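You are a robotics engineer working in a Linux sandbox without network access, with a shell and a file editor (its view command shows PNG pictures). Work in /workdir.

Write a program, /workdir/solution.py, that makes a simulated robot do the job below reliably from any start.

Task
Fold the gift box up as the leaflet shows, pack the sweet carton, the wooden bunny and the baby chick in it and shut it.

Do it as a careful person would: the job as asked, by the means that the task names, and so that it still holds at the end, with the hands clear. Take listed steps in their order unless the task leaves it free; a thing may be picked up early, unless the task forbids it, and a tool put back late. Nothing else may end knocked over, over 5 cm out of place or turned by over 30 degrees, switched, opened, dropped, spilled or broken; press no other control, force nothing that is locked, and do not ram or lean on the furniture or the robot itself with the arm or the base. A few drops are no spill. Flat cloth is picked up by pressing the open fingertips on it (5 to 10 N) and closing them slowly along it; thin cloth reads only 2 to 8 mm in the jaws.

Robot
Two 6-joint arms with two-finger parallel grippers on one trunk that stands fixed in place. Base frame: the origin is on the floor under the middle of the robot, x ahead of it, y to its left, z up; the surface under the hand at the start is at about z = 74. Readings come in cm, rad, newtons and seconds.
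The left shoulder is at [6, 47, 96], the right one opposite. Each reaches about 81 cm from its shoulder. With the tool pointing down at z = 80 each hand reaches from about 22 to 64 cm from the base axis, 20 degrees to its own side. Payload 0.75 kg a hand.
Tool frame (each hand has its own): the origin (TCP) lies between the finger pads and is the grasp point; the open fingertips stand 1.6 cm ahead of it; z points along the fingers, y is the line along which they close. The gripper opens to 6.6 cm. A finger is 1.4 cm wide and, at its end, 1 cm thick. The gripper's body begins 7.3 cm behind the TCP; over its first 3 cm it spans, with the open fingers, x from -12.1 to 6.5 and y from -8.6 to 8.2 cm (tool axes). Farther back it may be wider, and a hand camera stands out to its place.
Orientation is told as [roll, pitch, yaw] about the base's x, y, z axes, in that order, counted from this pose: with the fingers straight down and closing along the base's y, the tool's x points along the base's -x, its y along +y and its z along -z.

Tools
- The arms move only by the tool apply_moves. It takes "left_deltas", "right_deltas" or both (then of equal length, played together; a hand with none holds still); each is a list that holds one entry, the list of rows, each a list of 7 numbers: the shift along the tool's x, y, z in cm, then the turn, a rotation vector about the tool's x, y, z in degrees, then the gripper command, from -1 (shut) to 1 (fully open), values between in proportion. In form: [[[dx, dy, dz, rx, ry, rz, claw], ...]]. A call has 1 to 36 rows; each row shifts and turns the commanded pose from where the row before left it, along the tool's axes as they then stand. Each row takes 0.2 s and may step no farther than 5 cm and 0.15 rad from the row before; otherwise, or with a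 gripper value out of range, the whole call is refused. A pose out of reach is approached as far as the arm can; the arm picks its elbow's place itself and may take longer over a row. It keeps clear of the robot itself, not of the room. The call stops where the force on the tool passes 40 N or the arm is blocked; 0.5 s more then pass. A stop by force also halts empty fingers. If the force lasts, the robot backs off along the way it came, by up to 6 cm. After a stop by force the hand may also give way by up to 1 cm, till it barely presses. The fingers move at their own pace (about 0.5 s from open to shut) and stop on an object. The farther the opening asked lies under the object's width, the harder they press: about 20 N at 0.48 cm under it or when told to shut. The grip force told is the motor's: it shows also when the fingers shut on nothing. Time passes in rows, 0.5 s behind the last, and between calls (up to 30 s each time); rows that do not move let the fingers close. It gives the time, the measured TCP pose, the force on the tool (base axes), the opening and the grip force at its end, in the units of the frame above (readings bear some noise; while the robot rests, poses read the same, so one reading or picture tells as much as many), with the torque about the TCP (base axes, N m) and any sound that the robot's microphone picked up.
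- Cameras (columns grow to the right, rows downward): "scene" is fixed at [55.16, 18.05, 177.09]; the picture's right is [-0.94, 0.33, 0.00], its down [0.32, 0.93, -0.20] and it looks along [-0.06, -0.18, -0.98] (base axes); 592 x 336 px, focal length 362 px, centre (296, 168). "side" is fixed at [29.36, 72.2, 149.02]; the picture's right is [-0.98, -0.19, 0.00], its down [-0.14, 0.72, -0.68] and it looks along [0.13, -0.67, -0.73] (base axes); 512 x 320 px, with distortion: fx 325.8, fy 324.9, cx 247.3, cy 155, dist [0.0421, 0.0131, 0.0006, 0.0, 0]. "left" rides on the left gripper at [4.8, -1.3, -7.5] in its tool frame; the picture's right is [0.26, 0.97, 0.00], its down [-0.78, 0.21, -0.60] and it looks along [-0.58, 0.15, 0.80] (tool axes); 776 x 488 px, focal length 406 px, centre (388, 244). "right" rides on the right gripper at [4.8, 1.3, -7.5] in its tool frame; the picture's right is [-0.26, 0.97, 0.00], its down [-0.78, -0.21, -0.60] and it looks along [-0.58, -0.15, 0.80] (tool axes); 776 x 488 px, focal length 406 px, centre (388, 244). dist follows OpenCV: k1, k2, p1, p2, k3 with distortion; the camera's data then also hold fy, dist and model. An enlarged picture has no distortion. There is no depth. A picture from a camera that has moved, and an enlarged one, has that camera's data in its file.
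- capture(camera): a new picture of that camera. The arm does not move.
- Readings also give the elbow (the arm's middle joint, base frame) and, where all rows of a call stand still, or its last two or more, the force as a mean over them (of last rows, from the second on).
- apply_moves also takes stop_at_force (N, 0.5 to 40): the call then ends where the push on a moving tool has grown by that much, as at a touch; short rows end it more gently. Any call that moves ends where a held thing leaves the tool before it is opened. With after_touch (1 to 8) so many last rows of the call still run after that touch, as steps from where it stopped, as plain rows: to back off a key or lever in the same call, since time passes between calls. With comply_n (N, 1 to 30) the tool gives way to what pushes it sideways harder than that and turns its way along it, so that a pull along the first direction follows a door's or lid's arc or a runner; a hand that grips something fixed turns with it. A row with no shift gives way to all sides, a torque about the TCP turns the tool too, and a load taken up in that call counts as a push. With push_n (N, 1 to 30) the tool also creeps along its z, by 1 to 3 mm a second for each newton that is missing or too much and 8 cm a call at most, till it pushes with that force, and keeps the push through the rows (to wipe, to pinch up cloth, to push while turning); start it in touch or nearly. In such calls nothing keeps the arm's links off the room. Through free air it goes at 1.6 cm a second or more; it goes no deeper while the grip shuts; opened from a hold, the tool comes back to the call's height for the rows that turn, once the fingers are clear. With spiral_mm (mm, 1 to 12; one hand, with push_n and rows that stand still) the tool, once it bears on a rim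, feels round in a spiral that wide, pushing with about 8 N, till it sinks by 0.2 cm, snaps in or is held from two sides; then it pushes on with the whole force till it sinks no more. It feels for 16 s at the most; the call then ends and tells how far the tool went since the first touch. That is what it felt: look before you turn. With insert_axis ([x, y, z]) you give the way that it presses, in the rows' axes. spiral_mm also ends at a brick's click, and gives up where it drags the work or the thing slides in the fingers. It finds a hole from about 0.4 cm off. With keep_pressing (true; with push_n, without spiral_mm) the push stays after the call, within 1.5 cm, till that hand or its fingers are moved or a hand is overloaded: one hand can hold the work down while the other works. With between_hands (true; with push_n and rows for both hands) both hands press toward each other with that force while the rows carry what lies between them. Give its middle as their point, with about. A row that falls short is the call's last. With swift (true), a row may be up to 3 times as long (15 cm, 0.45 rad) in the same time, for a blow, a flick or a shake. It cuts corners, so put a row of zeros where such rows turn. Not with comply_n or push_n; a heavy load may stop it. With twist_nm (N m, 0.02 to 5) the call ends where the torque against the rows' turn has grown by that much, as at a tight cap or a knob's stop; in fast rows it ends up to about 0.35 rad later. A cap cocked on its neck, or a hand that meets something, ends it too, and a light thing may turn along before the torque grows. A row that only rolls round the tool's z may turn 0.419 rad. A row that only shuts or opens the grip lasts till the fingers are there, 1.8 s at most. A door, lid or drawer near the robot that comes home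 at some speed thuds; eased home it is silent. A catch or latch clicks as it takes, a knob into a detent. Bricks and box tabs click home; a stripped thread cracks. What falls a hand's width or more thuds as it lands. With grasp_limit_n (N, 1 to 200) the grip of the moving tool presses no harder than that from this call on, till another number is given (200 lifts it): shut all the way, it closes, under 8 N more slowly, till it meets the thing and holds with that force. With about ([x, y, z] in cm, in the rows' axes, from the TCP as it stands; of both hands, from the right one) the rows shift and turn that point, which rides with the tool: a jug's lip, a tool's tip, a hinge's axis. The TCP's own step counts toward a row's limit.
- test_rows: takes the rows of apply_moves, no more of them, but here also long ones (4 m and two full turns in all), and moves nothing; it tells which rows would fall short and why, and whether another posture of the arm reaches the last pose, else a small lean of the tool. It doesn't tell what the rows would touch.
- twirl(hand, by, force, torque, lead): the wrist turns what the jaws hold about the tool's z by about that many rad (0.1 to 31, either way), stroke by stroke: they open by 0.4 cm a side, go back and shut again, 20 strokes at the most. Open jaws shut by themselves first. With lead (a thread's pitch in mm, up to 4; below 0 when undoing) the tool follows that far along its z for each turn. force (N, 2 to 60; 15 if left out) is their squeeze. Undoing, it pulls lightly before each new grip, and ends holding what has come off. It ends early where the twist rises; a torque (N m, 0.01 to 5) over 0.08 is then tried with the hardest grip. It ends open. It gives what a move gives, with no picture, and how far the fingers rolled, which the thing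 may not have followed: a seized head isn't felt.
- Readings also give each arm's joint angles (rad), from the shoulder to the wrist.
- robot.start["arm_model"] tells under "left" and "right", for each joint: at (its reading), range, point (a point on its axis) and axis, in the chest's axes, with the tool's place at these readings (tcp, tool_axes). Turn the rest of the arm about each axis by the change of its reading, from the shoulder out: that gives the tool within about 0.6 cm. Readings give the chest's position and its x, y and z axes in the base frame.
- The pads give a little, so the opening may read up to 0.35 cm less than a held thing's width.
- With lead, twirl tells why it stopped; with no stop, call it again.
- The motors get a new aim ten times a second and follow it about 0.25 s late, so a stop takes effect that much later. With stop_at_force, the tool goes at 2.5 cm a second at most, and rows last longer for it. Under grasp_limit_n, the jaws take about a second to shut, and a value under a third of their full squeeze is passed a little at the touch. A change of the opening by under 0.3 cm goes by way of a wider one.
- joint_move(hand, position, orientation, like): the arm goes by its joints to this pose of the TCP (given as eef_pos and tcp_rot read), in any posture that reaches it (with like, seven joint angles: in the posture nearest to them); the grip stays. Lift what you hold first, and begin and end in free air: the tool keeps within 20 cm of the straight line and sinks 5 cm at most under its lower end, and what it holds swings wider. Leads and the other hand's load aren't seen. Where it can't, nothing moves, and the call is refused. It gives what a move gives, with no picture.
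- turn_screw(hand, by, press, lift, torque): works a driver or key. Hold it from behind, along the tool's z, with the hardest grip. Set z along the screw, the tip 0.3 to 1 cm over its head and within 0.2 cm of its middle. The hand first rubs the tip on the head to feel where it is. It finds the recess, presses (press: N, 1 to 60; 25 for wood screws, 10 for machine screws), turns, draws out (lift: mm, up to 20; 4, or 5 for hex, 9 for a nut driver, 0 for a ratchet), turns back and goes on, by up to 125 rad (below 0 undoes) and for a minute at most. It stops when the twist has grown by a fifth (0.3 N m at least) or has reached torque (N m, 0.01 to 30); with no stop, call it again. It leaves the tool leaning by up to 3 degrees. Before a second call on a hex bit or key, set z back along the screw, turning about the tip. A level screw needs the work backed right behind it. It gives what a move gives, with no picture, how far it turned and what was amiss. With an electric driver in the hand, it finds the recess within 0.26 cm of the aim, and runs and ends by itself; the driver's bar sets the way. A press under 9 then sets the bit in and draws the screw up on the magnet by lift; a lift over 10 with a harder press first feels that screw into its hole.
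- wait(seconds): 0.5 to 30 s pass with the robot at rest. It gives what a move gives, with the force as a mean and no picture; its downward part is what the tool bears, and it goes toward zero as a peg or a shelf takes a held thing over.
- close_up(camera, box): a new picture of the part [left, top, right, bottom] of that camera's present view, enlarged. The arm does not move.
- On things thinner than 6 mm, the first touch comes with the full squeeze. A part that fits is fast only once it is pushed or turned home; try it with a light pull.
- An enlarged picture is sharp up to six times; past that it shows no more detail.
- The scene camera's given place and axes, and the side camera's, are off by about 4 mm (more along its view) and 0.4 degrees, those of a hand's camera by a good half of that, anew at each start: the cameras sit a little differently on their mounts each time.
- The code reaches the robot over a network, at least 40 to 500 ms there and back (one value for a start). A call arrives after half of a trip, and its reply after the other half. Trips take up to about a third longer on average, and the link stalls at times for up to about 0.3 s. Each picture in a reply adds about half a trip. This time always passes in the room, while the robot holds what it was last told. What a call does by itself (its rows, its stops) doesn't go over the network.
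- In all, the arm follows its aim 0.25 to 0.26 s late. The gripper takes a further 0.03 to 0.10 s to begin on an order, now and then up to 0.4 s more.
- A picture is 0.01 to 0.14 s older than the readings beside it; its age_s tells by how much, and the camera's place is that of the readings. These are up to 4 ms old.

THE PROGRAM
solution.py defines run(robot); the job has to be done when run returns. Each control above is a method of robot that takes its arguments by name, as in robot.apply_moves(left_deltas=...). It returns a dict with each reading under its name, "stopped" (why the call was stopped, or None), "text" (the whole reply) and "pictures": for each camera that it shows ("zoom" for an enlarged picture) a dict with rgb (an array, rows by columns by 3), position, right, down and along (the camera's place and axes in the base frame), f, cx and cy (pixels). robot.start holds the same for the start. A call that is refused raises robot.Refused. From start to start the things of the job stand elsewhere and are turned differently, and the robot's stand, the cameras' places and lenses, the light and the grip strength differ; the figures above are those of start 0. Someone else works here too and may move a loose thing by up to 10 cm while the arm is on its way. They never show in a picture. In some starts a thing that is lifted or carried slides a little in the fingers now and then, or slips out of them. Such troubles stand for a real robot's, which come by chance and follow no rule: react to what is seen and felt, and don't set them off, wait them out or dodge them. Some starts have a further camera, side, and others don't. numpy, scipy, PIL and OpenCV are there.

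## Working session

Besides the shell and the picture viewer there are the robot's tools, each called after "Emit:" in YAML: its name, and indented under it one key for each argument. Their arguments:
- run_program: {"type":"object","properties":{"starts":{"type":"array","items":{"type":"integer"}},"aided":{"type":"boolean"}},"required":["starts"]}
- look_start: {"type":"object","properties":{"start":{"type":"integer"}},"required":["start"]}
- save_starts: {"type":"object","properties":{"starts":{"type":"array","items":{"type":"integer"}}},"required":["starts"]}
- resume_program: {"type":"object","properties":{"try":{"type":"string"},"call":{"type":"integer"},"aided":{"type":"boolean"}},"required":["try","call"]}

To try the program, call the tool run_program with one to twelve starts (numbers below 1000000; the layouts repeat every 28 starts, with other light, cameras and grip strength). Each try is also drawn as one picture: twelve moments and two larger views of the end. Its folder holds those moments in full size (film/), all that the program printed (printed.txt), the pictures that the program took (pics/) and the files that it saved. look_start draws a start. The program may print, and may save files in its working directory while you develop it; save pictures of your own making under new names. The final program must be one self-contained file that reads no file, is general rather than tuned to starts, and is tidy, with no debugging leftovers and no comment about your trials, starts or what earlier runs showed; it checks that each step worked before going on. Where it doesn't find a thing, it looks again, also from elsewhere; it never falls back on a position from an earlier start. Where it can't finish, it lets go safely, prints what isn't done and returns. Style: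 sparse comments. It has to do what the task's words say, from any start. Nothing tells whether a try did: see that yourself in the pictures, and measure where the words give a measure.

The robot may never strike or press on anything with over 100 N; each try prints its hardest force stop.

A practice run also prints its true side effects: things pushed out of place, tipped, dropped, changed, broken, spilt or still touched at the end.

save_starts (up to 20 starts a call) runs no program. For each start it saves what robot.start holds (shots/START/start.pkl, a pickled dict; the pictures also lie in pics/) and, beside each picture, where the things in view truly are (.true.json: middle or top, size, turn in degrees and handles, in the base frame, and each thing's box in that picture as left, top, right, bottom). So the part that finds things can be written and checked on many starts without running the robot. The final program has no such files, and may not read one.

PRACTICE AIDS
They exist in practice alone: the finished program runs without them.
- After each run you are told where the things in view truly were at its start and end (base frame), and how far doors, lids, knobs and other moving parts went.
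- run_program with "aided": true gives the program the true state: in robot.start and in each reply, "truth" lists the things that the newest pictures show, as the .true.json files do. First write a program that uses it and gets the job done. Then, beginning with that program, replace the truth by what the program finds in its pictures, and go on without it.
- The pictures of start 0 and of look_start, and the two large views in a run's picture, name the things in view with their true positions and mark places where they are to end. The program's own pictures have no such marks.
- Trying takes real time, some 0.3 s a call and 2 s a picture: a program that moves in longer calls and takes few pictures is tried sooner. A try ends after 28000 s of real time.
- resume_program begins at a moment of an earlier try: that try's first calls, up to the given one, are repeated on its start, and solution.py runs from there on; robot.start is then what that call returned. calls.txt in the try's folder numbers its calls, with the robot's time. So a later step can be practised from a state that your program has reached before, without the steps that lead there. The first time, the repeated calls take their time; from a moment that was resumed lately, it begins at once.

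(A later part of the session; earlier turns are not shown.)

```bash
cd /workdir && cat m_core.py m_box.py m_room.py
```

```text
import math
from functools import cache, lru_cache

import cv2
import numpy as np
from scipy.ndimage import map_coordinates
from scipy.optimize import least_squares
from scipy.spatial.transform import Rotation

TABLE = 74.0
HANDS = ("left", "right")
TIP = 1.6  # fingertips ahead of the TCP
X, Y, Z = np.eye(3)
DOWN = np.diag([-1.0, 1.0, -1.0])
JOINTS = [0, 1, 3, 4, 5, 6]
LAG = np.array([4.8, 2.8, 8.8, 3.6, 2.3, 5.6]) / 1000  # joint friction, as the angle by which a joint trails
LAG_LOADED = np.array([0.0, 1.4, 0.0, 0.0, 0.0, 0.0]) / 1000  # this and the next two: rad for each N m
GIVE = np.array([12.0, 3.5, 5.0, 40.0, 9.0, 40.0]) / 1000
SAG = np.array([0.0, 2.9, 2.0, 10.0, 8.0, 0.0]) / 1000


class Failed(Exception):
    pass


def unit(v):
    v = np.asarray(v, float)
    return v / np.linalg.norm(v, axis=-1, keepdims=True)


def rot(v):
    return cv2.Rodrigues(np.asarray(v, float))[0]


def turn(axis, degrees):
    return rot(np.asarray(axis, float) * np.radians(degrees))


def rotvec(R):
    return Rotation.from_matrix(R).as_rotvec()


def from_rpy(rpy):
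    return Rotation.from_euler("xyz", rpy).as_matrix() @ DOWN


def cross(a, b):
    return np.array([a[1] * b[2] - a[2] * b[1], a[2] * b[0] - a[0] * b[2], a[0] * b[1] - a[1] * b[0]])


def tool_axes(along, closing):
    z = along / math.hypot(*along)
    x = cross(closing, z)
    x = x / math.hypot(*x)
    return np.array([x, cross(z, x), z]).T


class Arm:
    """Kinematics of one arm. True poses are those of the fingertips, with the joints' offsets added."""

    def __init__(self, name, start):
        m = start["arm_model"][name]
        chest = np.array([0.0, 0.0, round(start["chest position"][2], 1)])
        self.name = name
        self.at = np.array(m["at"])[JOINTS]
        self.points = np.array(m["point"])[JOINTS] + chest
        self.axes = unit(np.array(m["axis"])[JOINTS])
        self.limits = np.array(m["range"])[JOINTS]
        self.R = Rotation.from_matrix(np.array(m["tool_axes"]).T).as_matrix()
        self.tip = np.array(m["tcp"]) + chest + TIP * self.R[:, 2]
        self.offset = np.zeros(6)
        self.measure()
        self.grip = 1.0
        self.read(start)
        self.reset()
        self.sent, self.lessons = (self.raw[0] + [0.15, 0.05, 0.9], DOWN), 0
        cam = start["pictures"][name]
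        axes = self.raw[1].T @ np.column_stack([cam["right"], cam["down"], cam["along"]])
        self.told_mount = np.array([4.8, -1.3 if name == "left" else 1.3, -7.5 - TIP]), Rotation.from_matrix(axes).as_matrix()
        self.mount = self.told_mount

    def measure(self):
        tip, _, P, A = self.chain(np.zeros(6))
        self.shoulder, self.sense = P[1], np.sign(A[0, 2])
        self.upper, self.fore, self.hand = (np.linalg.norm(v) for v in (P[2] - P[1], P[4] - P[2], tip - P[4]))
        self.crook = math.atan2(*(P[2] - P[1])[::2])

    def read(self, r):
        n = self.name
        R = from_rpy(r[n + "_tcp_rot"])
        self.raw = (np.array(r[n + "_eef_pos"]) + TIP * R[:, 2], R)
        self.q = self.ik(*self.raw, np.array(r[n + "_joint angles"])[JOINTS])[0]
        self.gap = r[n + "_finger_gap"]
        self.force = np.array(r[n + "_force"])

    def reset(self):
        self.sent = self.raw
        self.lead = np.zeros(6)
        self.q_goal = self.q.copy()
        self.push = np.zeros(3)

    def learn(self):
        """Corrects the reckoning of the commanded pose by where a move through free air has left the arm."""
        self.lessons += 1
        miss = np.clip(self.pose[0] - self.goal[0], -0.5, 0.5)
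        self.sent = (self.sent[0] + miss * max(1 / (self.lessons + 1), 0.15), self.sent[1])

    def slack(self, q, force):
        """How far each joint trails its command, and how far it gives way under the arm's weight and that force."""
        p, _, P, A = self.chain(q)
        masses = np.array([(P[1] + P[2]) / 2, (P[2] + P[4]) / 2, 0.6 * P[4] + 0.4 * p])
        borne = np.array([7.8, 6.9, 8.8]) * (np.arange(6)[:, None] <= [1, 2, 4])
        lever = borne @ masses - borne.sum(1)[:, None] * P
        weight = (lever[:, 0] * A[:, 1] - lever[:, 1] * A[:, 0]) / 100
        return LAG + LAG_LOADED * np.abs(weight), SAG * weight - GIVE * (np.cross(A, p - P) @ force) / 100

    def chain(self, q):
        R, t, P, A = np.eye(3), np.zeros(3), np.empty((6, 3)), np.empty((6, 3))
        for i in range(6):
            P[i], A[i] = R @ self.points[i] + t, R @ self.axes[i]
            R = R @ rot(self.axes[i] * (q[i] - self.at[i]))
            t = P[i] - R @ self.points[i]
        return R @ self.tip + t, R @ self.R, P, A

    def fk(self, q):
        return self.chain(q)[:2]

    def ik(self, p, R, q):
        q = np.array(q, float)
        for _ in range(25):
            p0, R0, P, A = self.chain(q)
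            e = np.r_[p - p0, 20 * cv2.Rodrigues(R @ R0.T)[0].ravel()]
            if np.abs(e).max() < 2e-3:
                break
            J = np.vstack([np.cross(A, p0 - P).T, 20 * A.T])
            d = J.T @ np.linalg.solve(J @ J.T + 0.05 * np.eye(6), e)
            q = np.clip(q + d * min(1.0, 0.4 / np.abs(d).max()), *self.limits.T)
        return q, np.abs(e).max()

    def posture(self, p, R):
        """Joint angles for this pose with the elbow up and the wrist bent down, how far it is out of reach, and the elbow."""
        x, y, z = p - self.hand * R[:, 2] - self.shoulder
        r, heading, a, b = math.hypot(x, y), math.atan2(y, x), self.upper, self.fore
        bend = math.acos(min(max((r * r + z * z - a * a - b * b) / (2 * a * b), -1), 1))
        rise = math.atan2(r, z) - math.atan2(b * math.sin(bend), a + b * math.cos(bend))
        ch, sh, c, s = math.cos(heading), math.sin(heading), math.cos(rise + bend), math.sin(rise + bend)
        W = np.array([[ch * c, sh * c, -s], [-sh, ch, 0], [ch * s, sh * s, c]]) @ R
        q = np.array([self.sense * heading, rise - self.crook, bend + self.crook, self.sense * math.atan2(W[1, 2], W[0, 2]),
                      math.acos(min(W[2, 2], 1)), self.sense * math.atan2(W[2, 1], -W[2, 0])])
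        elbow = self.shoulder + a * np.array([ch * math.sin(rise), sh * math.sin(rise), math.cos(rise)])
        return q, max(math.hypot(r, z) - a - b, 0), elbow

    @property
    def pose(self):
        return self.fk(self.q + self.offset)

    @property
    def goal(self):
        return self.fk(self.q_goal + self.offset)

    def camera(self, q=None):
        p, R = self.fk((self.q if q is None else q) + self.offset)
        return p + R @ self.mount[0], R @ self.mount[1]
from m_core import *

# ---------------------------------------------------------------- the box
# Box frame: origin under the middle of the floor, x toward the lid, y to the left; z = 0 is the card's mid-plane.
CARD = 0.2
LONG, WIDE, HIGH = 9.07, 5.35, 6.0
LID_AT, TUCK_AT, EAR_AT, WING_AT, TOP_AT, INNER_AT = 11.35, 21.83, 8.85, 8.27, 15.07, 15.57


def mirrored(half):
    return half + [(x, -y) for x, y in half[::-1]]


def box_panels():
    """name: (parent, point on the crease, its axis, outline in the flat blank)"""
    panels = {
        "floor": (None, (0, 0), Z, mirrored([(WIDE, LONG), (-WIDE, LONG)])),
        "front": ("floor", (-WIDE, 0), Y, mirrored([(-10.24, 0.2), (-10.55, 0.8), (-11.33, 1.1), (-11.33, EAR_AT), (-WIDE, EAR_AT)])),
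        "back": ("floor", (WIDE, 0), -Y, mirrored([(LID_AT, EAR_AT), (WIDE, EAR_AT)])),
        "lid": ("back", (LID_AT, 0), -Y, mirrored([(TUCK_AT, WING_AT), (LID_AT, WING_AT)])),
        "tuck": ("lid", (TUCK_AT, 0), -Y, mirrored([(27.26, 5.62), (27.1, 6.48), (26.62, 7.18), (25.92, 7.66), (25.06, 7.84), (TUCK_AT, 7.84)])),
    }
    ear = [(11.17, EAR_AT), (11.0, 11.32), (9.57, 13.78), (5.97, 13.78), (5.58, 13.42), (5.58, EAR_AT)]
    wing = [(21.34, WING_AT), (19.49, 13.44), (15.94, 13.44), (14.63, 12.55), (13.51, 11.65), (12.62, 10.76), (12.03, 9.87), (11.7, 9.0), (11.58, WING_AT)]
    sides = [
        ("front ear", "front", EAR_AT, [(-x, y) for x, y in ear]),
        ("back ear", "back", EAR_AT, ear),
        ("wing", "lid", WING_AT, wing),
        ("outer", "floor", LONG, [(5.44, LONG), (5.44, TOP_AT), (-5.44, TOP_AT), (-5.44, LONG)]),
        ("top", "outer", TOP_AT, [(5.1, TOP_AT), (5.1, INNER_AT), (-5.1, INNER_AT), (-5.1, TOP_AT)]),
        ("inner", "top", INNER_AT, [(5.1, INNER_AT), (4.85, 21.38), (3.9, 21.38), (3.7, 21.58), (1.95, 21.58), (1.75, 21.38), (-1.75, 21.38),
                                    (-1.95, 21.58), (-3.7, 21.58), (-3.9, 21.38), (-4.85, 21.38), (-5.1, INNER_AT)]),
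    ]
    for side, s in zip(HANDS, (1, -1)):
        for name, parent, at, outline in sides:
            parent = parent if parent in panels else f"{side} {parent}"
            panels[f"{side} {name}"] = (parent, (0, s * at), s * X, [(x, s * y) for x, y in outline])
    return panels


PANELS = box_panels()
NAMES = list(PANELS)
INDEX = {name: i for i, name in enumerate(NAMES)}
GRID = 20  # cells a cm in the map of the flat blank


def flat_map():
    labels = np.full((44 * GRID, 48 * GRID), -1, np.int32)
    for i, (_, _, _, outline) in enumerate(PANELS.values()):
        corners = ((np.array(outline) + [14, 24]) * GRID - 0.5)[:, ::-1]
        cv2.fillPoly(labels, [np.round(corners * 16).astype(np.int32)], i, shift=4)
    return labels


LABELS = flat_map()


def label_at(x, y):
    i = np.clip(((x + 14) * GRID).astype(int), 0, LABELS.shape[0] - 1)
    j = np.clip(((y + 24) * GRID).astype(int), 0, LABELS.shape[1] - 1)
    return LABELS[i, j]


def edge_samples(step=0.45):
    """Points along the panels' edges: panel, place, direction and outward normal, in the flat blank."""
    out = []
    for i, (_, _, _, outline) in enumerate(PANELS.values()):
        poly = np.c_[outline, np.zeros(len(outline))]
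        sign = np.sign(np.cross(poly, np.roll(poly, -1, 0))[:, 2].sum())
        for a, b in zip(poly, np.roll(poly, -1, 0)):
            length = np.linalg.norm(b - a)
            n = int((length - 0.4) / step)
            for s in 0.2 + (np.arange(n) + 0.5) / max(n, 1) * (length - 0.4):
                t = (b - a) / length
                out.append((i, a + s * t, t, sign * np.cross(t, Z)))
    return [np.array(column) for column in zip(*out)]


EDGE_PANEL, EDGE_AT, EDGE_ALONG, EDGE_OUT = edge_samples()


class Box:
    """state: x, y, yaw, then the fold of each crease; angles in degrees."""

    def __init__(self, state):
        self.state = np.array(state, float)
        n = len(NAMES)
        self.R, self.t = np.empty((n, 3, 3)), np.empty((n, 3))
        self.R[0], self.t[0] = turn(Z, state[2]), [state[0], state[1], TABLE + CARD / 2]
        for i in range(1, n):
            parent, at, axis, _ = PANELS[NAMES[i]]
            k, at = INDEX[parent], np.array([*at, 0.0])
            self.R[i] = self.R[k] @ turn(axis, state[2 + i])
            self.t[i] = self.t[k] + (self.R[k] - self.R[i]) @ at

    def __getitem__(self, name):
        return self.state[2 + INDEX[name]]

    def folded(self, folds):
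        state = self.state.copy()
        for name, angle in folds.items():
            state[2 + INDEX[name]] = angle
        return box_of(tuple(state))

    def point(self, p, panel="floor"):
        i = INDEX[panel]
        return np.asarray(p, float) @ self.R[i].T + self.t[i]

    def vector(self, v, panel="floor"):
        return np.asarray(v, float) @ self.R[INDEX[panel]].T

    def local(self, p, panel="floor"):
        i = INDEX[panel]
        return (np.asarray(p, float) - self.t[i]) @ self.R[i]

    def edges(self, k, lift):
        R = self.R[EDGE_PANEL[k]]
        return np.einsum("nij,nj->ni", R, EDGE_AT[k]) + R[:, :, 2] * lift[:, None] + self.t[EDGE_PANEL[k]]

    def cast(self, origin, rays, panels=None):
        """The first panel that each ray meets (-1 for none) and how far along the ray it lies."""
        label, depth = np.full(len(rays), -1), np.full(len(rays), np.inf)
        for i in range(len(NAMES)) if panels is None else panels:
            o, d = (origin - self.t[i]) @ self.R[i], rays @ self.R[i]
            s = np.clip(-o[2] / (d[:, 2] + 1e-12), -1e4, 1e4)
            hit = (label_at(o[0] + s * d[:, 0], o[1] + s * d[:, 1]) == i) & (s > 0) & (s < depth)
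            label[hit], depth[hit] = i, s[hit]
        return label, depth


@lru_cache(500)
def box_of(state):
    return Box(state)


def flat_box(x, y, yaw):
    return Box(np.r_[x, y, yaw, np.zeros(len(NAMES) - 1)])
from m_box import *

# ---------------------------------------------------------------- clearance
PLATFORM_EDGE, PLATFORM_TOP = 17.0, 83.0


def gap_of(grip):
    return 3.3 * (grip + 1)


def grip_of(gap):
    return gap / 3.3 - 1


@cache
def hand_blocks(grip):
    """The gripper's half y > 0 as blocks in the frame of its fingertips: middles and half sizes. The first four are a finger."""
    g = gap_of(grip) / 2
    spans = [(-w, w, g, g + t, near, far) for w, t, near, far in [(0.7, 1.0, 0, 2.5), (1.5, 1.6, 2.5, 4.5), (2.6, 2.5, 4.5, 7), (3.0, 2.5, 7, 9)]]
    spans += [(-3, 3, -8.6, 8.6, 8.9, 12), (3, 6.5, -3, 3, 8.5, 11.5), (-12.3, -3, -2.8, 2.8, 10.5, 16), (-3.2, 3.2, -3.5, 3.5, 12, 24)]
    spans = np.array(spans, np.float32).reshape(-1, 3, 2) * np.float32([[1], [1], [-1]])
    return spans.mean(2), np.abs(spans[:, :, 1] - spans[:, :, 0]) / 2


@cache
def hand_points(grip):
    points = []
    for middle, half in zip(*hand_blocks(grip)):
        grid = np.stack(np.meshgrid(*[np.linspace(-1, 1, 2 + int(h)) for h in half]), -1).reshape(-1, 3)
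        points.append(middle + grid[np.abs(grid).max(1) == 1] * half)
    points = np.concatenate(points)
    points = points[points[:, 1] >= 0]
    return np.r_[points, points * [1, -1, 1]]


def panel_points():
    x, y = (a.ravel() for a in np.meshgrid(np.arange(-10.5, 28, 1.5), np.arange(-21, 22, 1.5)))
    label = label_at(x, y)
    return np.r_[label[label >= 0], EDGE_PANEL[::2]], np.r_[np.c_[x, y, 0 * x][label >= 0], EDGE_AT[::2]]


SPOT_PANEL, SPOT_AT = panel_points()


def box_cloud(box, touched=()):
    """Points on the card, each with the first block of the hand that has to keep off it."""
    first = np.where(np.isin(SPOT_PANEL, [INDEX[name] for name in touched]), 3, 0)
    return np.c_[np.einsum("nij,nj->ni", box.R[SPOT_PANEL], SPOT_AT) + box.t[SPOT_PANEL], first].astype(np.float32)


def arm_cloud(arm, p, R, grip):
    elbow, wrist = arm.posture(p, R)[2], p - arm.hand * R[:, 2]
    ring = 3.2 * np.array([(np.cos(a), np.sin(a), 0) for a in np.arange(8) * np.pi / 4]) @ tool_axes(wrist - elbow, Z + 0.01 * X).T
    points = np.r_[hand_points(grip) @ R.T + p, (np.linspace(elbow, wrist, 12)[:, None] + ring).reshape(-1, 3)]
    return np.c_[points, np.zeros(len(points))].astype(np.float32)


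def clearance(arm, p, R, grip, cloud, elbow):
    """How near the hand and the forearm come to these points and the platform, and the hand behind its tips to the table."""
    middle, half = hand_blocks(grip)
    local = np.float32(R.T) @ cloud[:, :3].T - np.float32(R.T @ p)[:, None]
    x, y, z = local
    close = x * x + y * y + (z + 11) ** 2 < 280
    d = np.abs(np.array([x[close], np.abs(y[close]), z[close]]) - middle[:, :, None]) - half[:, :, None]
    d = np.sqrt((np.maximum(d, 0) ** 2).sum(1)) + np.minimum(d.max(1), 0)
    near = d[np.arange(len(d))[:, None] >= cloud[close, 3]].min(initial=5.0)
    low = p + (middle * [1, 0, 1]) @ R.T - (half + middle * Y) @ np.abs(R.T)
    near = min(near, low[1:, 2].min() - TABLE)
    if (np.maximum(low[:, 0] - PLATFORM_EDGE, low[:, 2] - PLATFORM_TOP) < 2).any():
        out = hand_points(grip) @ R.T + p - [PLATFORM_EDGE, 0, PLATFORM_TOP]
        near = min(near, np.maximum(out[:, 0], out[:, 2]).min())
    link = np.float32(R.T @ (elbow - p) + arm.hand * Z)
    z = z + np.float32(arm.hand)
    t = np.clip((x * link[0] + y * link[1] + z * link[2]) / (link @ link), 0, 1)
    return float(min(near, np.sqrt(((x - t * link[0]) ** 2 + (y - t * link[1]) ** 2 + (z - t * link[2]) ** 2).min(initial=1e4)) - 4.0))
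```

```bash
cd /workdir && cat m_motion.py m_plan.py dev.py solution.py fake.py
```

```text
from m_room import *

# ---------------------------------------------------------------- motion
OTHER = {"left": "right", "right": "left"}
SIDE = {"left": 1, "right": -1}


def way(p=None, R=None, grip=None, push=(0, 0, 0), speed=None):
    """A waypoint: the fingertips' place, the tool's axes, the grip, the force that the tool is to exert, and cm/s."""
    return p, R, grip, np.asarray(push, float), speed


def park_pose(h):
    return np.array([30, SIDE[h] * 48, 100.0]), turn(Z, -SIDE[h] * 20) @ DOWN


class Motion:
    def __init__(self, robot):
        self.robot = robot
        self.arms = {h: Arm(h, robot.start) for h in HANDS}
        self.reply = robot.start
        self.box = None
        self.holding = {}
        self.clicks = 0
        self.things = np.zeros((0, 4), np.float32)

    def call(self, name, **args):
        r = self.reply = getattr(self.robot, name)(**args)
        if "left_eef_pos" in r:
            for arm in self.arms.values():
                arm.read(r)
        self.clicks += r["text"].count("click")
        return r

    def steps(self, arm, points, start=None):
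        """Cuts waypoints into one step (true joint angles, grip, force) for each row."""
        q, grip, push = start or (arm.q_goal + arm.offset, arm.grip, arm.push)
        a = (*arm.fk(q), grip, push, 15)
        out = []
        for w in points:
            b = [old if new is None else new for old, new in zip(a, way(*w))]
            v = rotvec(b[1] @ a[1].T)
            n = max(1, int(np.ceil(max(np.linalg.norm(b[0] - a[0]) / (0.2 * b[4]), np.linalg.norm(v) / 0.1, np.linalg.norm(b[3] - a[3]) / 9) - 1e-3)))
            for t in np.arange(1, n + 1) / n:
                q, miss = arm.ik(a[0] + (b[0] - a[0]) * t, rot(v * t) @ a[1], q)
                if miss > 0.05:
                    raise Failed(f"the {arm.name} hand can't reach {np.round(b[0], 1)}")
                out.append((q, a[2] + (b[2] - a[2]) * t, a[3] + (b[3] - a[3]) * t))
            a = b
        return out

    def rows(self, arm, steps):
        rows, states = [], []
        q0, (p0, R0), lead, jaws = arm.q_goal, arm.sent, arm.lead, arm.grip
        for q, grip, push in steps:
            q = q - arm.offset
            lag, sag = arm.slack(q, push)
            lead = np.clip(lead + 5 * (q - q0), -lag, lag)
            p, R = arm.fk(q + lead - sag)
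            shift, v = R0.T @ (p - TIP * R[:, 2] - p0) + TIP * Z, rotvec(R0.T @ R)
            shift, v = shift / max(1, np.linalg.norm(shift) / 4.95), v / max(1, np.linalg.norm(v) / 0.148)
            R = R0 @ rot(v)
            p = p0 + R0 @ (shift - TIP * Z) + TIP * R[:, 2]
            if abs(grip - jaws) > 0.1 or abs(grip) > 0.999:
                jaws = float(np.clip(grip, -1, 1))
            rows.append([*map(float, shift), *map(float, np.degrees(v)), jaws])
            q0, p0, R0 = q, p, R
            states.append((q, lead, (p, R), jaws, push))
        return rows, states

    def play(self, plans, **args):
        """Gives why the move stopped, or None."""
        n = max(map(len, plans.values()))
        plans = {h: self.rows(self.arms[h], s + s[-1:] * (n - len(s))) for h, s in plans.items()}
        for i in range(0, n, 36):
            r = self.call("apply_moves", **{h + "_deltas": [rows[i:i + 36]] for h, (rows, _) in plans.items()}, **args)
            for h, (_, states) in plans.items():
                arm = self.arms[h]
                arm.q_goal, arm.lead, arm.sent, arm.grip, arm.push = states[min(i + 36, n) - 1]
            self.robot.__dict__.setdefault('moves', []).append({h: (self.arms[h].q.copy(), states[:min(i + 36, n)], self.arms[h].force, r["stopped"]) for h, (_, states) in plans.items()})
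            if r["stopped"]:
                for arm in self.arms.values():
                    arm.reset()
                return r["stopped"]
            if short := [h for h in plans if f"{h} hand out of reach" in r["text"]]:
                for h in short:
                    self.arms[h].reset()
                raise Failed(f"the {short[0]} hand fell short")
        return None

    def move(self, h, *points, **args):
        return self.play({h: self.steps(self.arms[h], points)}, **args)

    def obstacles(self, h):
        other = self.arms[OTHER[h]]
        return np.concatenate([self.things, arm_cloud(other, *other.goal, other.grip)] + ([box_cloud(self.box)] if self.box else []))

    def swing(self, arm, q0, q1, grip):
        """Steps from one posture to another, by the joints."""
        t = np.linspace(0, 1, 30)
        poses = [arm.fk(q0 + (q1 - q0) * s) for s in t]
        cost = np.cumsum([0] + [max(np.linalg.norm(b[0] - a[0]) / 4.0, np.linalg.norm(rotvec(b[1] @ a[1].T)) / 0.12, np.abs(q1 - q0).max() / 29 / 0.2)
                                for a, b in zip(poses, poses[1:])]) + 1e-6 * t
        marks = np.r_[np.linspace(0, cost[-1], 2 + int(cost[-1]))[1:-1], np.maximum(cost[-1] - np.array([0.35, 0.08]), cost[-1] * 0.6), cost[-1]]
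        return [(q0 + (q1 - q0) * s, grip, np.zeros(3)) for s in np.interp(np.sort(marks), cost, t)]

    def route(self, h, p, R, grip):
        """Steps through free air to that pose, by the first of some detours that keeps clear of everything."""
        arm = self.arms[h]
        cloud = self.obstacles(h)
        q0, (q1, miss) = arm.q_goal + arm.offset, arm.ik(p, R, arm.posture(p, R)[0])
        if miss > 0.02:
            raise Failed(f"the {h} hand can't reach {np.round(p, 1)}")

        def room_at(q):
            tip, axes, P, _ = arm.chain(q)
            return min(clearance(arm, tip, axes, grip, cloud, P[2]), tip[2] - TABLE), tip

        ends = [(q0, *arm.fk(q0)), (q1, p, R)]
        room = [min(room_at(q)[0], 2.0) - 0.1 for q, _, _ in ends]
        out = SIDE[h] * Y
        detours = [(0, 0, 0), (0, 0, 6), (6, 0, 0), (5, 0, 8), (10, 0, 0), (0, 10, 6), (5, 0, 16), (6, 14, 12), (6, 22, 16)]
        best = (-np.inf, None)
        for back, aside, up in detours:
            vias = [arm.ik(e - back * A[:, 2] + aside * out + up * Z, A, q)[0] for q, e, A in ends] if back + aside + up else []
            path = [q0, *vias, q1]
            legs = [self.swing(arm, a, b, grip) for a, b in zip(path, path[1:])]
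            steps = [s for leg in legs[:-1] for s in leg[:-3] + leg[-1:]] + legs[-1]
            margin = np.inf
            for q, _, _ in steps:
                near, tip = room_at(q)
                need = min(2.0, *(r + 0.25 * np.linalg.norm(tip - e[1]) for r, e in zip(room, ends)))
                margin = min(margin, near - need)
            if margin > best[0]:
                best = (margin, steps)
            if margin > 0:
                break
        if best[0] < -1.2:
            raise Failed(f"the {h} hand has no free way to {np.round(p, 1)}")
        return best[1]

    def travel(self, h, p, R, grip=None):
        arm = self.arms[h]
        if grip is not None and grip < arm.grip:
            self.play({h: [(arm.q_goal + arm.offset, grip, np.zeros(3))]})
        stopped = self.play({h: self.route(h, p, R, arm.grip if grip is None else grip)})
        if stopped:
            raise Failed(f"the {h} hand was stopped on its way")
        arm.learn()

    def settle(self, h, within=0.15):
        arm = self.arms[h]
        for _ in range(3):
            if np.linalg.norm(arm.pose[0] - arm.goal[0]) < within:
                break
            q, arm.q_goal = arm.q_goal + arm.offset, arm.q.copy()
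            self.play({h: [(q, arm.grip, np.zeros(3))]})
            arm.learn()

    def park(self, h):
        self.travel(h, *park_pose(h))
from m_cal import *
from dev import *

# ---------------------------------------------------------------- choosing stances


def polar(angle):
    return np.cos(np.radians(angle)), np.sin(np.radians(angle))


def bear(R, n, gap=0.0):
    """How far the fingertips reach from their middle in that direction."""
    return 0.7 * abs(R[:, 0] @ n) + (1.0 + gap / 2) * abs(R[:, 1] @ n)


class Options:
    """A family of ways to do something: plan(*numbers) for numbers around the seeds."""

    def __init__(self, plan, seeds, spread, pinch=False):
        self.plan, self.seeds, self.spread, self.pinch = plan, np.array(seeds, float), np.array(spread, float), pinch


def ease(arm, q, miss):
    """How far a posture is from the joints' limits, a stretched elbow and a straight wrist, on the scale of a clearance."""
    return min(8 * np.abs(q - arm.limits.T).min() - 1.2, 8 * (q[2] - 0.35), 10 * abs(q[4]) - 2) - 2 * miss


class Planner(Eyes):
    def at(self, h, x, y, z):
        """A place by the box, with y toward that hand's side and z from the table."""
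        return self.box.point([x, SIDE[h] * y, z - CARD / 2])

    def along(self, h, x, y, z):
        return self.box.vector([x, SIDE[h] * y, z])

    def stance(self, h, ahead, out, camera):
        """Tool axes that lean toward the lid and to the hand's own side, its camera turned inward from the lid; degrees."""
        z = -unit(self.along(h, np.tan(np.radians(ahead)), np.tan(np.radians(out)), 1))
        c, s = polar(camera)
        return tool_axes(z, cross(self.along(h, c, -s, 0), z))

    def rooms(self, h, stages, held, clouds):
        """The room that the hand has at each stage, and the other hand where it holds the box meanwhile.

        A stage is a waypoint, the box as it then stands and the panels that the fingers may touch."""
        def cloud(box, touched):
            key = (box.state.tobytes(), touched)
            if key not in clouds:
                clouds[key] = np.r_[self.things, box_cloud(box, touched)]
            return clouds[key]

        arm, other = self.arms[h], self.arms[OTHER[h]]
        rest = (*other.goal, other.grip)
        if held:
            rest, borne = held[0][:3], held[1]
            q, miss, bent = other.posture(*rest[:2])
            yield ease(other, q, miss)
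        beside, before = arm_cloud(other, *rest), None
        for point, box, touched in stages:
            if point:
                q, miss, elbow = arm.posture(*point[:2])
                yield ease(arm, q, miss) if before is None or np.abs(q - before).max() < 2.5 else -2
                yield clearance(arm, *point[:3], np.r_[cloud(box, touched), beside], elbow)
                before = q
            if held:
                yield clearance(other, *rest, cloud(box, borne), bent)

    def choose(self, h, work, hold=None, tries=250):
        """Numbers for the work and for the other hand's hold that keep well clear, and the room that they leave."""
        n, clouds, rng = len(work.spread), {}, np.random.default_rng(0)
        seeds = [np.r_[a, b] for a in work.seeds for b in (hold.seeds if hold else [[]])]
        spread = np.r_[work.spread, hold.spread if hold else []]

        def worth(option, floor=-np.inf):
            total = 0.0
            for room in self.rooms(h, work.plan(*option[:n]), hold and hold.plan(*option[n:]), clouds):
                total -= max(1.2 - room, 0) ** 2
                if total < floor:
                    break
            return total

        best = (-np.inf,)
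        for score, k in sorted(((worth(seed), k) for k, seed in enumerate(seeds)), reverse=True)[:3]:
            step = np.zeros(len(spread))
            for i in range(tries):
                if score + 0.03 * step @ step > -0.15:
                    break
                trial = step + rng.normal(size=len(step)) * (rng.random(len(step)) < 3 / len(step)) * (0.8, 0.25)[i % 2]
                cost = 0.03 * trial @ trial
                if (value := worth(seeds[k] + trial * spread, score + cost) - cost) > score:
                    step, score = trial, value
            if score > best[0]:
                best = (score, seeds[k] + step * spread)
            if best[0] > -1:
                break
        option = best[1]
        room = min(self.rooms(h, work.plan(*option[:n]), hold and hold.plan(*option[n:]), clouds))
        log('   chose', h, option.round(1), 'room %.1f score %.1f' % (room, best[0]))
        return option[:n], option[n:], room
import pickle, numpy as np, time
np.set_printoptions(precision=2,suppress=True,linewidth=200)
class Spy:
    def __init__(s,robot,n=0):
        s.r=robot;s.start=robot.start;s.Refused=robot.Refused;s.n=n;s.log=[];s.truth={}
        s.take(robot.start)
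    def take(s,r):
        for t in r.get('truth') or []: s.truth[t['name']]=t
    def __getattr__(s,k):
        if k.startswith('__'): raise AttributeError(k)
        def f(**a):
            s.n+=1
            r=getattr(s.r,k)(**a); s.take(r)
            s.log.append((s.n,k,a,{x:y for x,y in r.items() if x not in('pictures',)}))
            return r
        return f
def ckpt(M,name=''):
    rb=M.robot;M.robot=None;rp=M.reply;M.reply=None
    pickle.dump((M,rb.n),open(f'ck_{rb.n}.pkl','wb'));M.robot=rb;M.reply=rp
    print('CKPT',name,rb.n)
def restore(robot,path,cls=None):
    M,n=pickle.load(open('/workdir/runs/'+path,'rb'));M.robot=Spy(robot,n);M.reply=robot.start
    for a in M.arms.values():
        if not hasattr(a,'push'): a.push=np.zeros(3)
        if not hasattr(a,'lessons'):
            a.lessons=0;a.sent=a.fk(a.q+a.lead-a.slack(a.q,a.push)[1]);a.q_goal=a.q.copy()
    for a in M.arms.values(): a.measure()
    if not hasattr(M,'things') or M.things.shape[1]==3: M.things=np.zeros((0,4),np.float32)
    if not hasattr(M,'holding'): M.holding={}
    if not hasattr(M,'clicks'): M.clicks=0
    if cls: M.__class__=cls
    return M
import builtins
def log(*a,**k):
    with open('log.txt','a') as f: print(*a,file=f,**k)
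def ang(M,*names):
    T=M.robot.truth
    key=lambda n:'gift box '+{'front':'front wall','back':'back wall','tuck':'tuck flap'}.get(n,n.replace('outer','outer wall').replace('inner','inner wall').replace('top','wall top').replace('wing','lid wing'))
    return ' '.join(f"{n[-5:]}={T[key(n)]['now']:.1f}" if key(n) in T else f'{n}=?' for n in names)
def boxs(M):
    t=M.robot.truth.get('gift box');return t and f"box{t['centre']} {t['yaw']+90:.0f} t{t['tilt']}"
def wrap(f):
    def run(robot):
        import traceback
        H={}
        try: f(robot,H)
        except Exception: print(traceback.format_exc()[-900:])
        finally:
            if 'M' in H: ckpt(H['M'],'end'); pickle.dump(H['M'].robot.log,open('calls.pkl','wb')); pickle.dump(H['M'].robot.__dict__.get('moves'),open('moves.pkl','wb'))
    return run

def upright(R,h):
    """the one of the two half turns about z that is nearer to the arm's natural roll"""
    nat=np.array([-.64,.77 if h=='left' else -.77,0])
    return R if R[:,0]@nat-R[2,0]*0>0 else R@np.diag([-1,-1,1])
class Ex:
    def __init__(s,M): s.M=M
    def P(s,x,y,z): return s.M.box.point([x,y,z-.1])
    def A(s,al,x):
        from m_core import unit
        z=unit(s.M.box.vector(al));x=s.M.box.vector(x);x=unit(x-z*(z@x));return np.column_stack([x,np.cross(z,x),z])
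    def st(s,tag,*n,h='lr'):
        M=s.M;o=[]
        for k,a in M.arms.items():
            if k[0] in h:o+=[k[0].upper(),M.box.local(a.pose[0])+[0,0,.1],a.force.round(0)]
        log(M.robot.n,tag,*o,ang(M,*n),boxs(M),(M.reply.get('stopped') or '')[:90])

def tkey(n): return 'gift box '+{'front':'front wall','back':'back wall','tuck':'tuck flap'}.get(n,n.replace('outer','outer wall').replace('inner','inner wall').replace('top','wall top').replace('wing','lid wing'))
def true_box(M):
    from m_box import Box,NAMES
    T=M.robot.truth;b=T['gift box'];yaw=b['yaw']+90
    return Box([*b['centre'][:2],yaw]+[T[tkey(n)]['now'] if tkey(n) in T else M.box[n] for n in NAMES[1:]])
def short(M):
    """only what changed"""
    T=M.robot.truth;b=T.get('gift box',{});last=M.robot.__dict__.setdefault('last',{});out=[]
    from m_box import NAMES
    for n in NAMES[1:]:
        if tkey(n) in T:
            v=T[tkey(n)]['now']
            if abs(v-last.get(n,0))>1.5: last[n]=v;out.append(''.join(w[0] for w in n.split()).upper()+('' if ' ' in n else n[1])+f'{v:.0f}')
    if b:
        v=np.r_[b['centre'],b['yaw']+90,b['tilt']]
        if np.abs((v-last.get('box',0))/[.25,.25,.25,1.5,1.5]).max()>1: last['box']=v;out.append('box(%.1f %.1f %.1f %.0f t%.0f)'%tuple(v))
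    return ' '.join(out)

def keep(M,views,tag=''):
    """a record for offline vision work"""
    import copy,cv2
    T=M.robot.truth
    rec=dict(tag=tag,state=true_box(M).state,arms=copy.deepcopy(M.arms),truth=copy.deepcopy(T),
        views={k:dict(png=cv2.imencode('.png',v.rgb)[1],f=v.f,cx=v.centre[0],cy=v.centre[1],pose=(v.p,v.R)) for k,v in views.items() if v})
    pickle.dump(rec,open(f'look_{M.robot.n:04d}.pkl','wb'))
import sys; sys.path.insert(0,'/workdir')
from m_task import *
@wrap
def run(robot,H):
    M=H['M']=restore(robot,'056_start5/ck_247.pkl',Folder)
    M.look();M.st('start')
    for h in HANDS[:1]:
        for i in range(3):
            if M.over(h)>15: break
            M.lift_side(h);M.look(**{h+'_inner':20});M.st('look')
        M.raise_side(h);M.look(**{h+'_inner':35,h+'_top':15,h+'_outer':50});M.st('look');ckpt(M)
        for i in range(2):
            M.roll_side(h);M.look(**{h+'_inner':90,h+'_top':90,h+'_outer':90});M.st('look')
            if M.over(h)>170: break
        else: return
        M.click_side(h)
        M.unhold(OTHER[h]);M.park('left');M.park('right');M.look();M.st('end');ckpt(M)
"""offline dry run of solution.py: ideal robot, checks reach / row limits"""
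import sys,pickle,os,importlib.util,numpy as np
sys.path.insert(0,'/workdir');os.makedirs('/tmp/fk',exist_ok=True);os.chdir('/tmp/fk');open('log.txt','w')
import m_task,dev,m_motion,m_plan
from m_task import *
def call(self,name,**a):
    self.robot.n+=1;self.reply={'stopped':None,'text':''}
    for k,v in a.items():
        if k.endswith('_deltas'):
            r=np.array(v[0]);assert np.linalg.norm(r[:,:3],axis=1).max()<5 and np.radians(np.linalg.norm(r[:,3:6],axis=1).max())<.15,r
    T[0]+=a.get('seconds',.7)+.2*max([len(v[0]) for k,v in a.items() if k.endswith('_deltas')]+[0])
    return self.reply
import why
T=[0];op=Motion.play
def play(self,plans,**a):
    op(self,plans,**a)
    for h,s in plans.items():
        arm=self.arms[h];arm.q=arm.q_goal.copy();o=self.arms[OTHER[h]]
        oc=arm_cloud(o,*o.goal,o.grip)
        c=min(clearance(arm,*arm.fk(q),round(g,1),oc,arm.chain(q)[2][2]) for q,g,_ in s);Q=np.array([q for q,_,_ in s])
        print(self.robot.n,h[0],len(s),'clr %.1f'%c,'q4 %.2f..%.2f'%(Q[:,4].min(),Q[:,4].max()),'dq %.2f'%np.abs(np.diff(Q,axis=0)).max(initial=0),arm.q.round(1),self.box.local(arm.goal[0]).round(1))
Motion.call=call;Motion.play=play
def look(self,**g): self.box=self.box.folded({k.replace('_',' '):v for k,v in g.items()})
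m_task.true_box=lambda M:M.box
Folder.look=look;m_task.log=m_plan.log=print
for n in('shot','picture','st','zoom'): setattr(Folder,n,lambda *a,**k:None)
class R: start={};Refused=Exception
spec=importlib.util.spec_from_file_location('s','/workdir/solution.py');m=importlib.util.module_from_spec(spec);spec.loader.exec_module(m);m.run(R());print('time',T)
```

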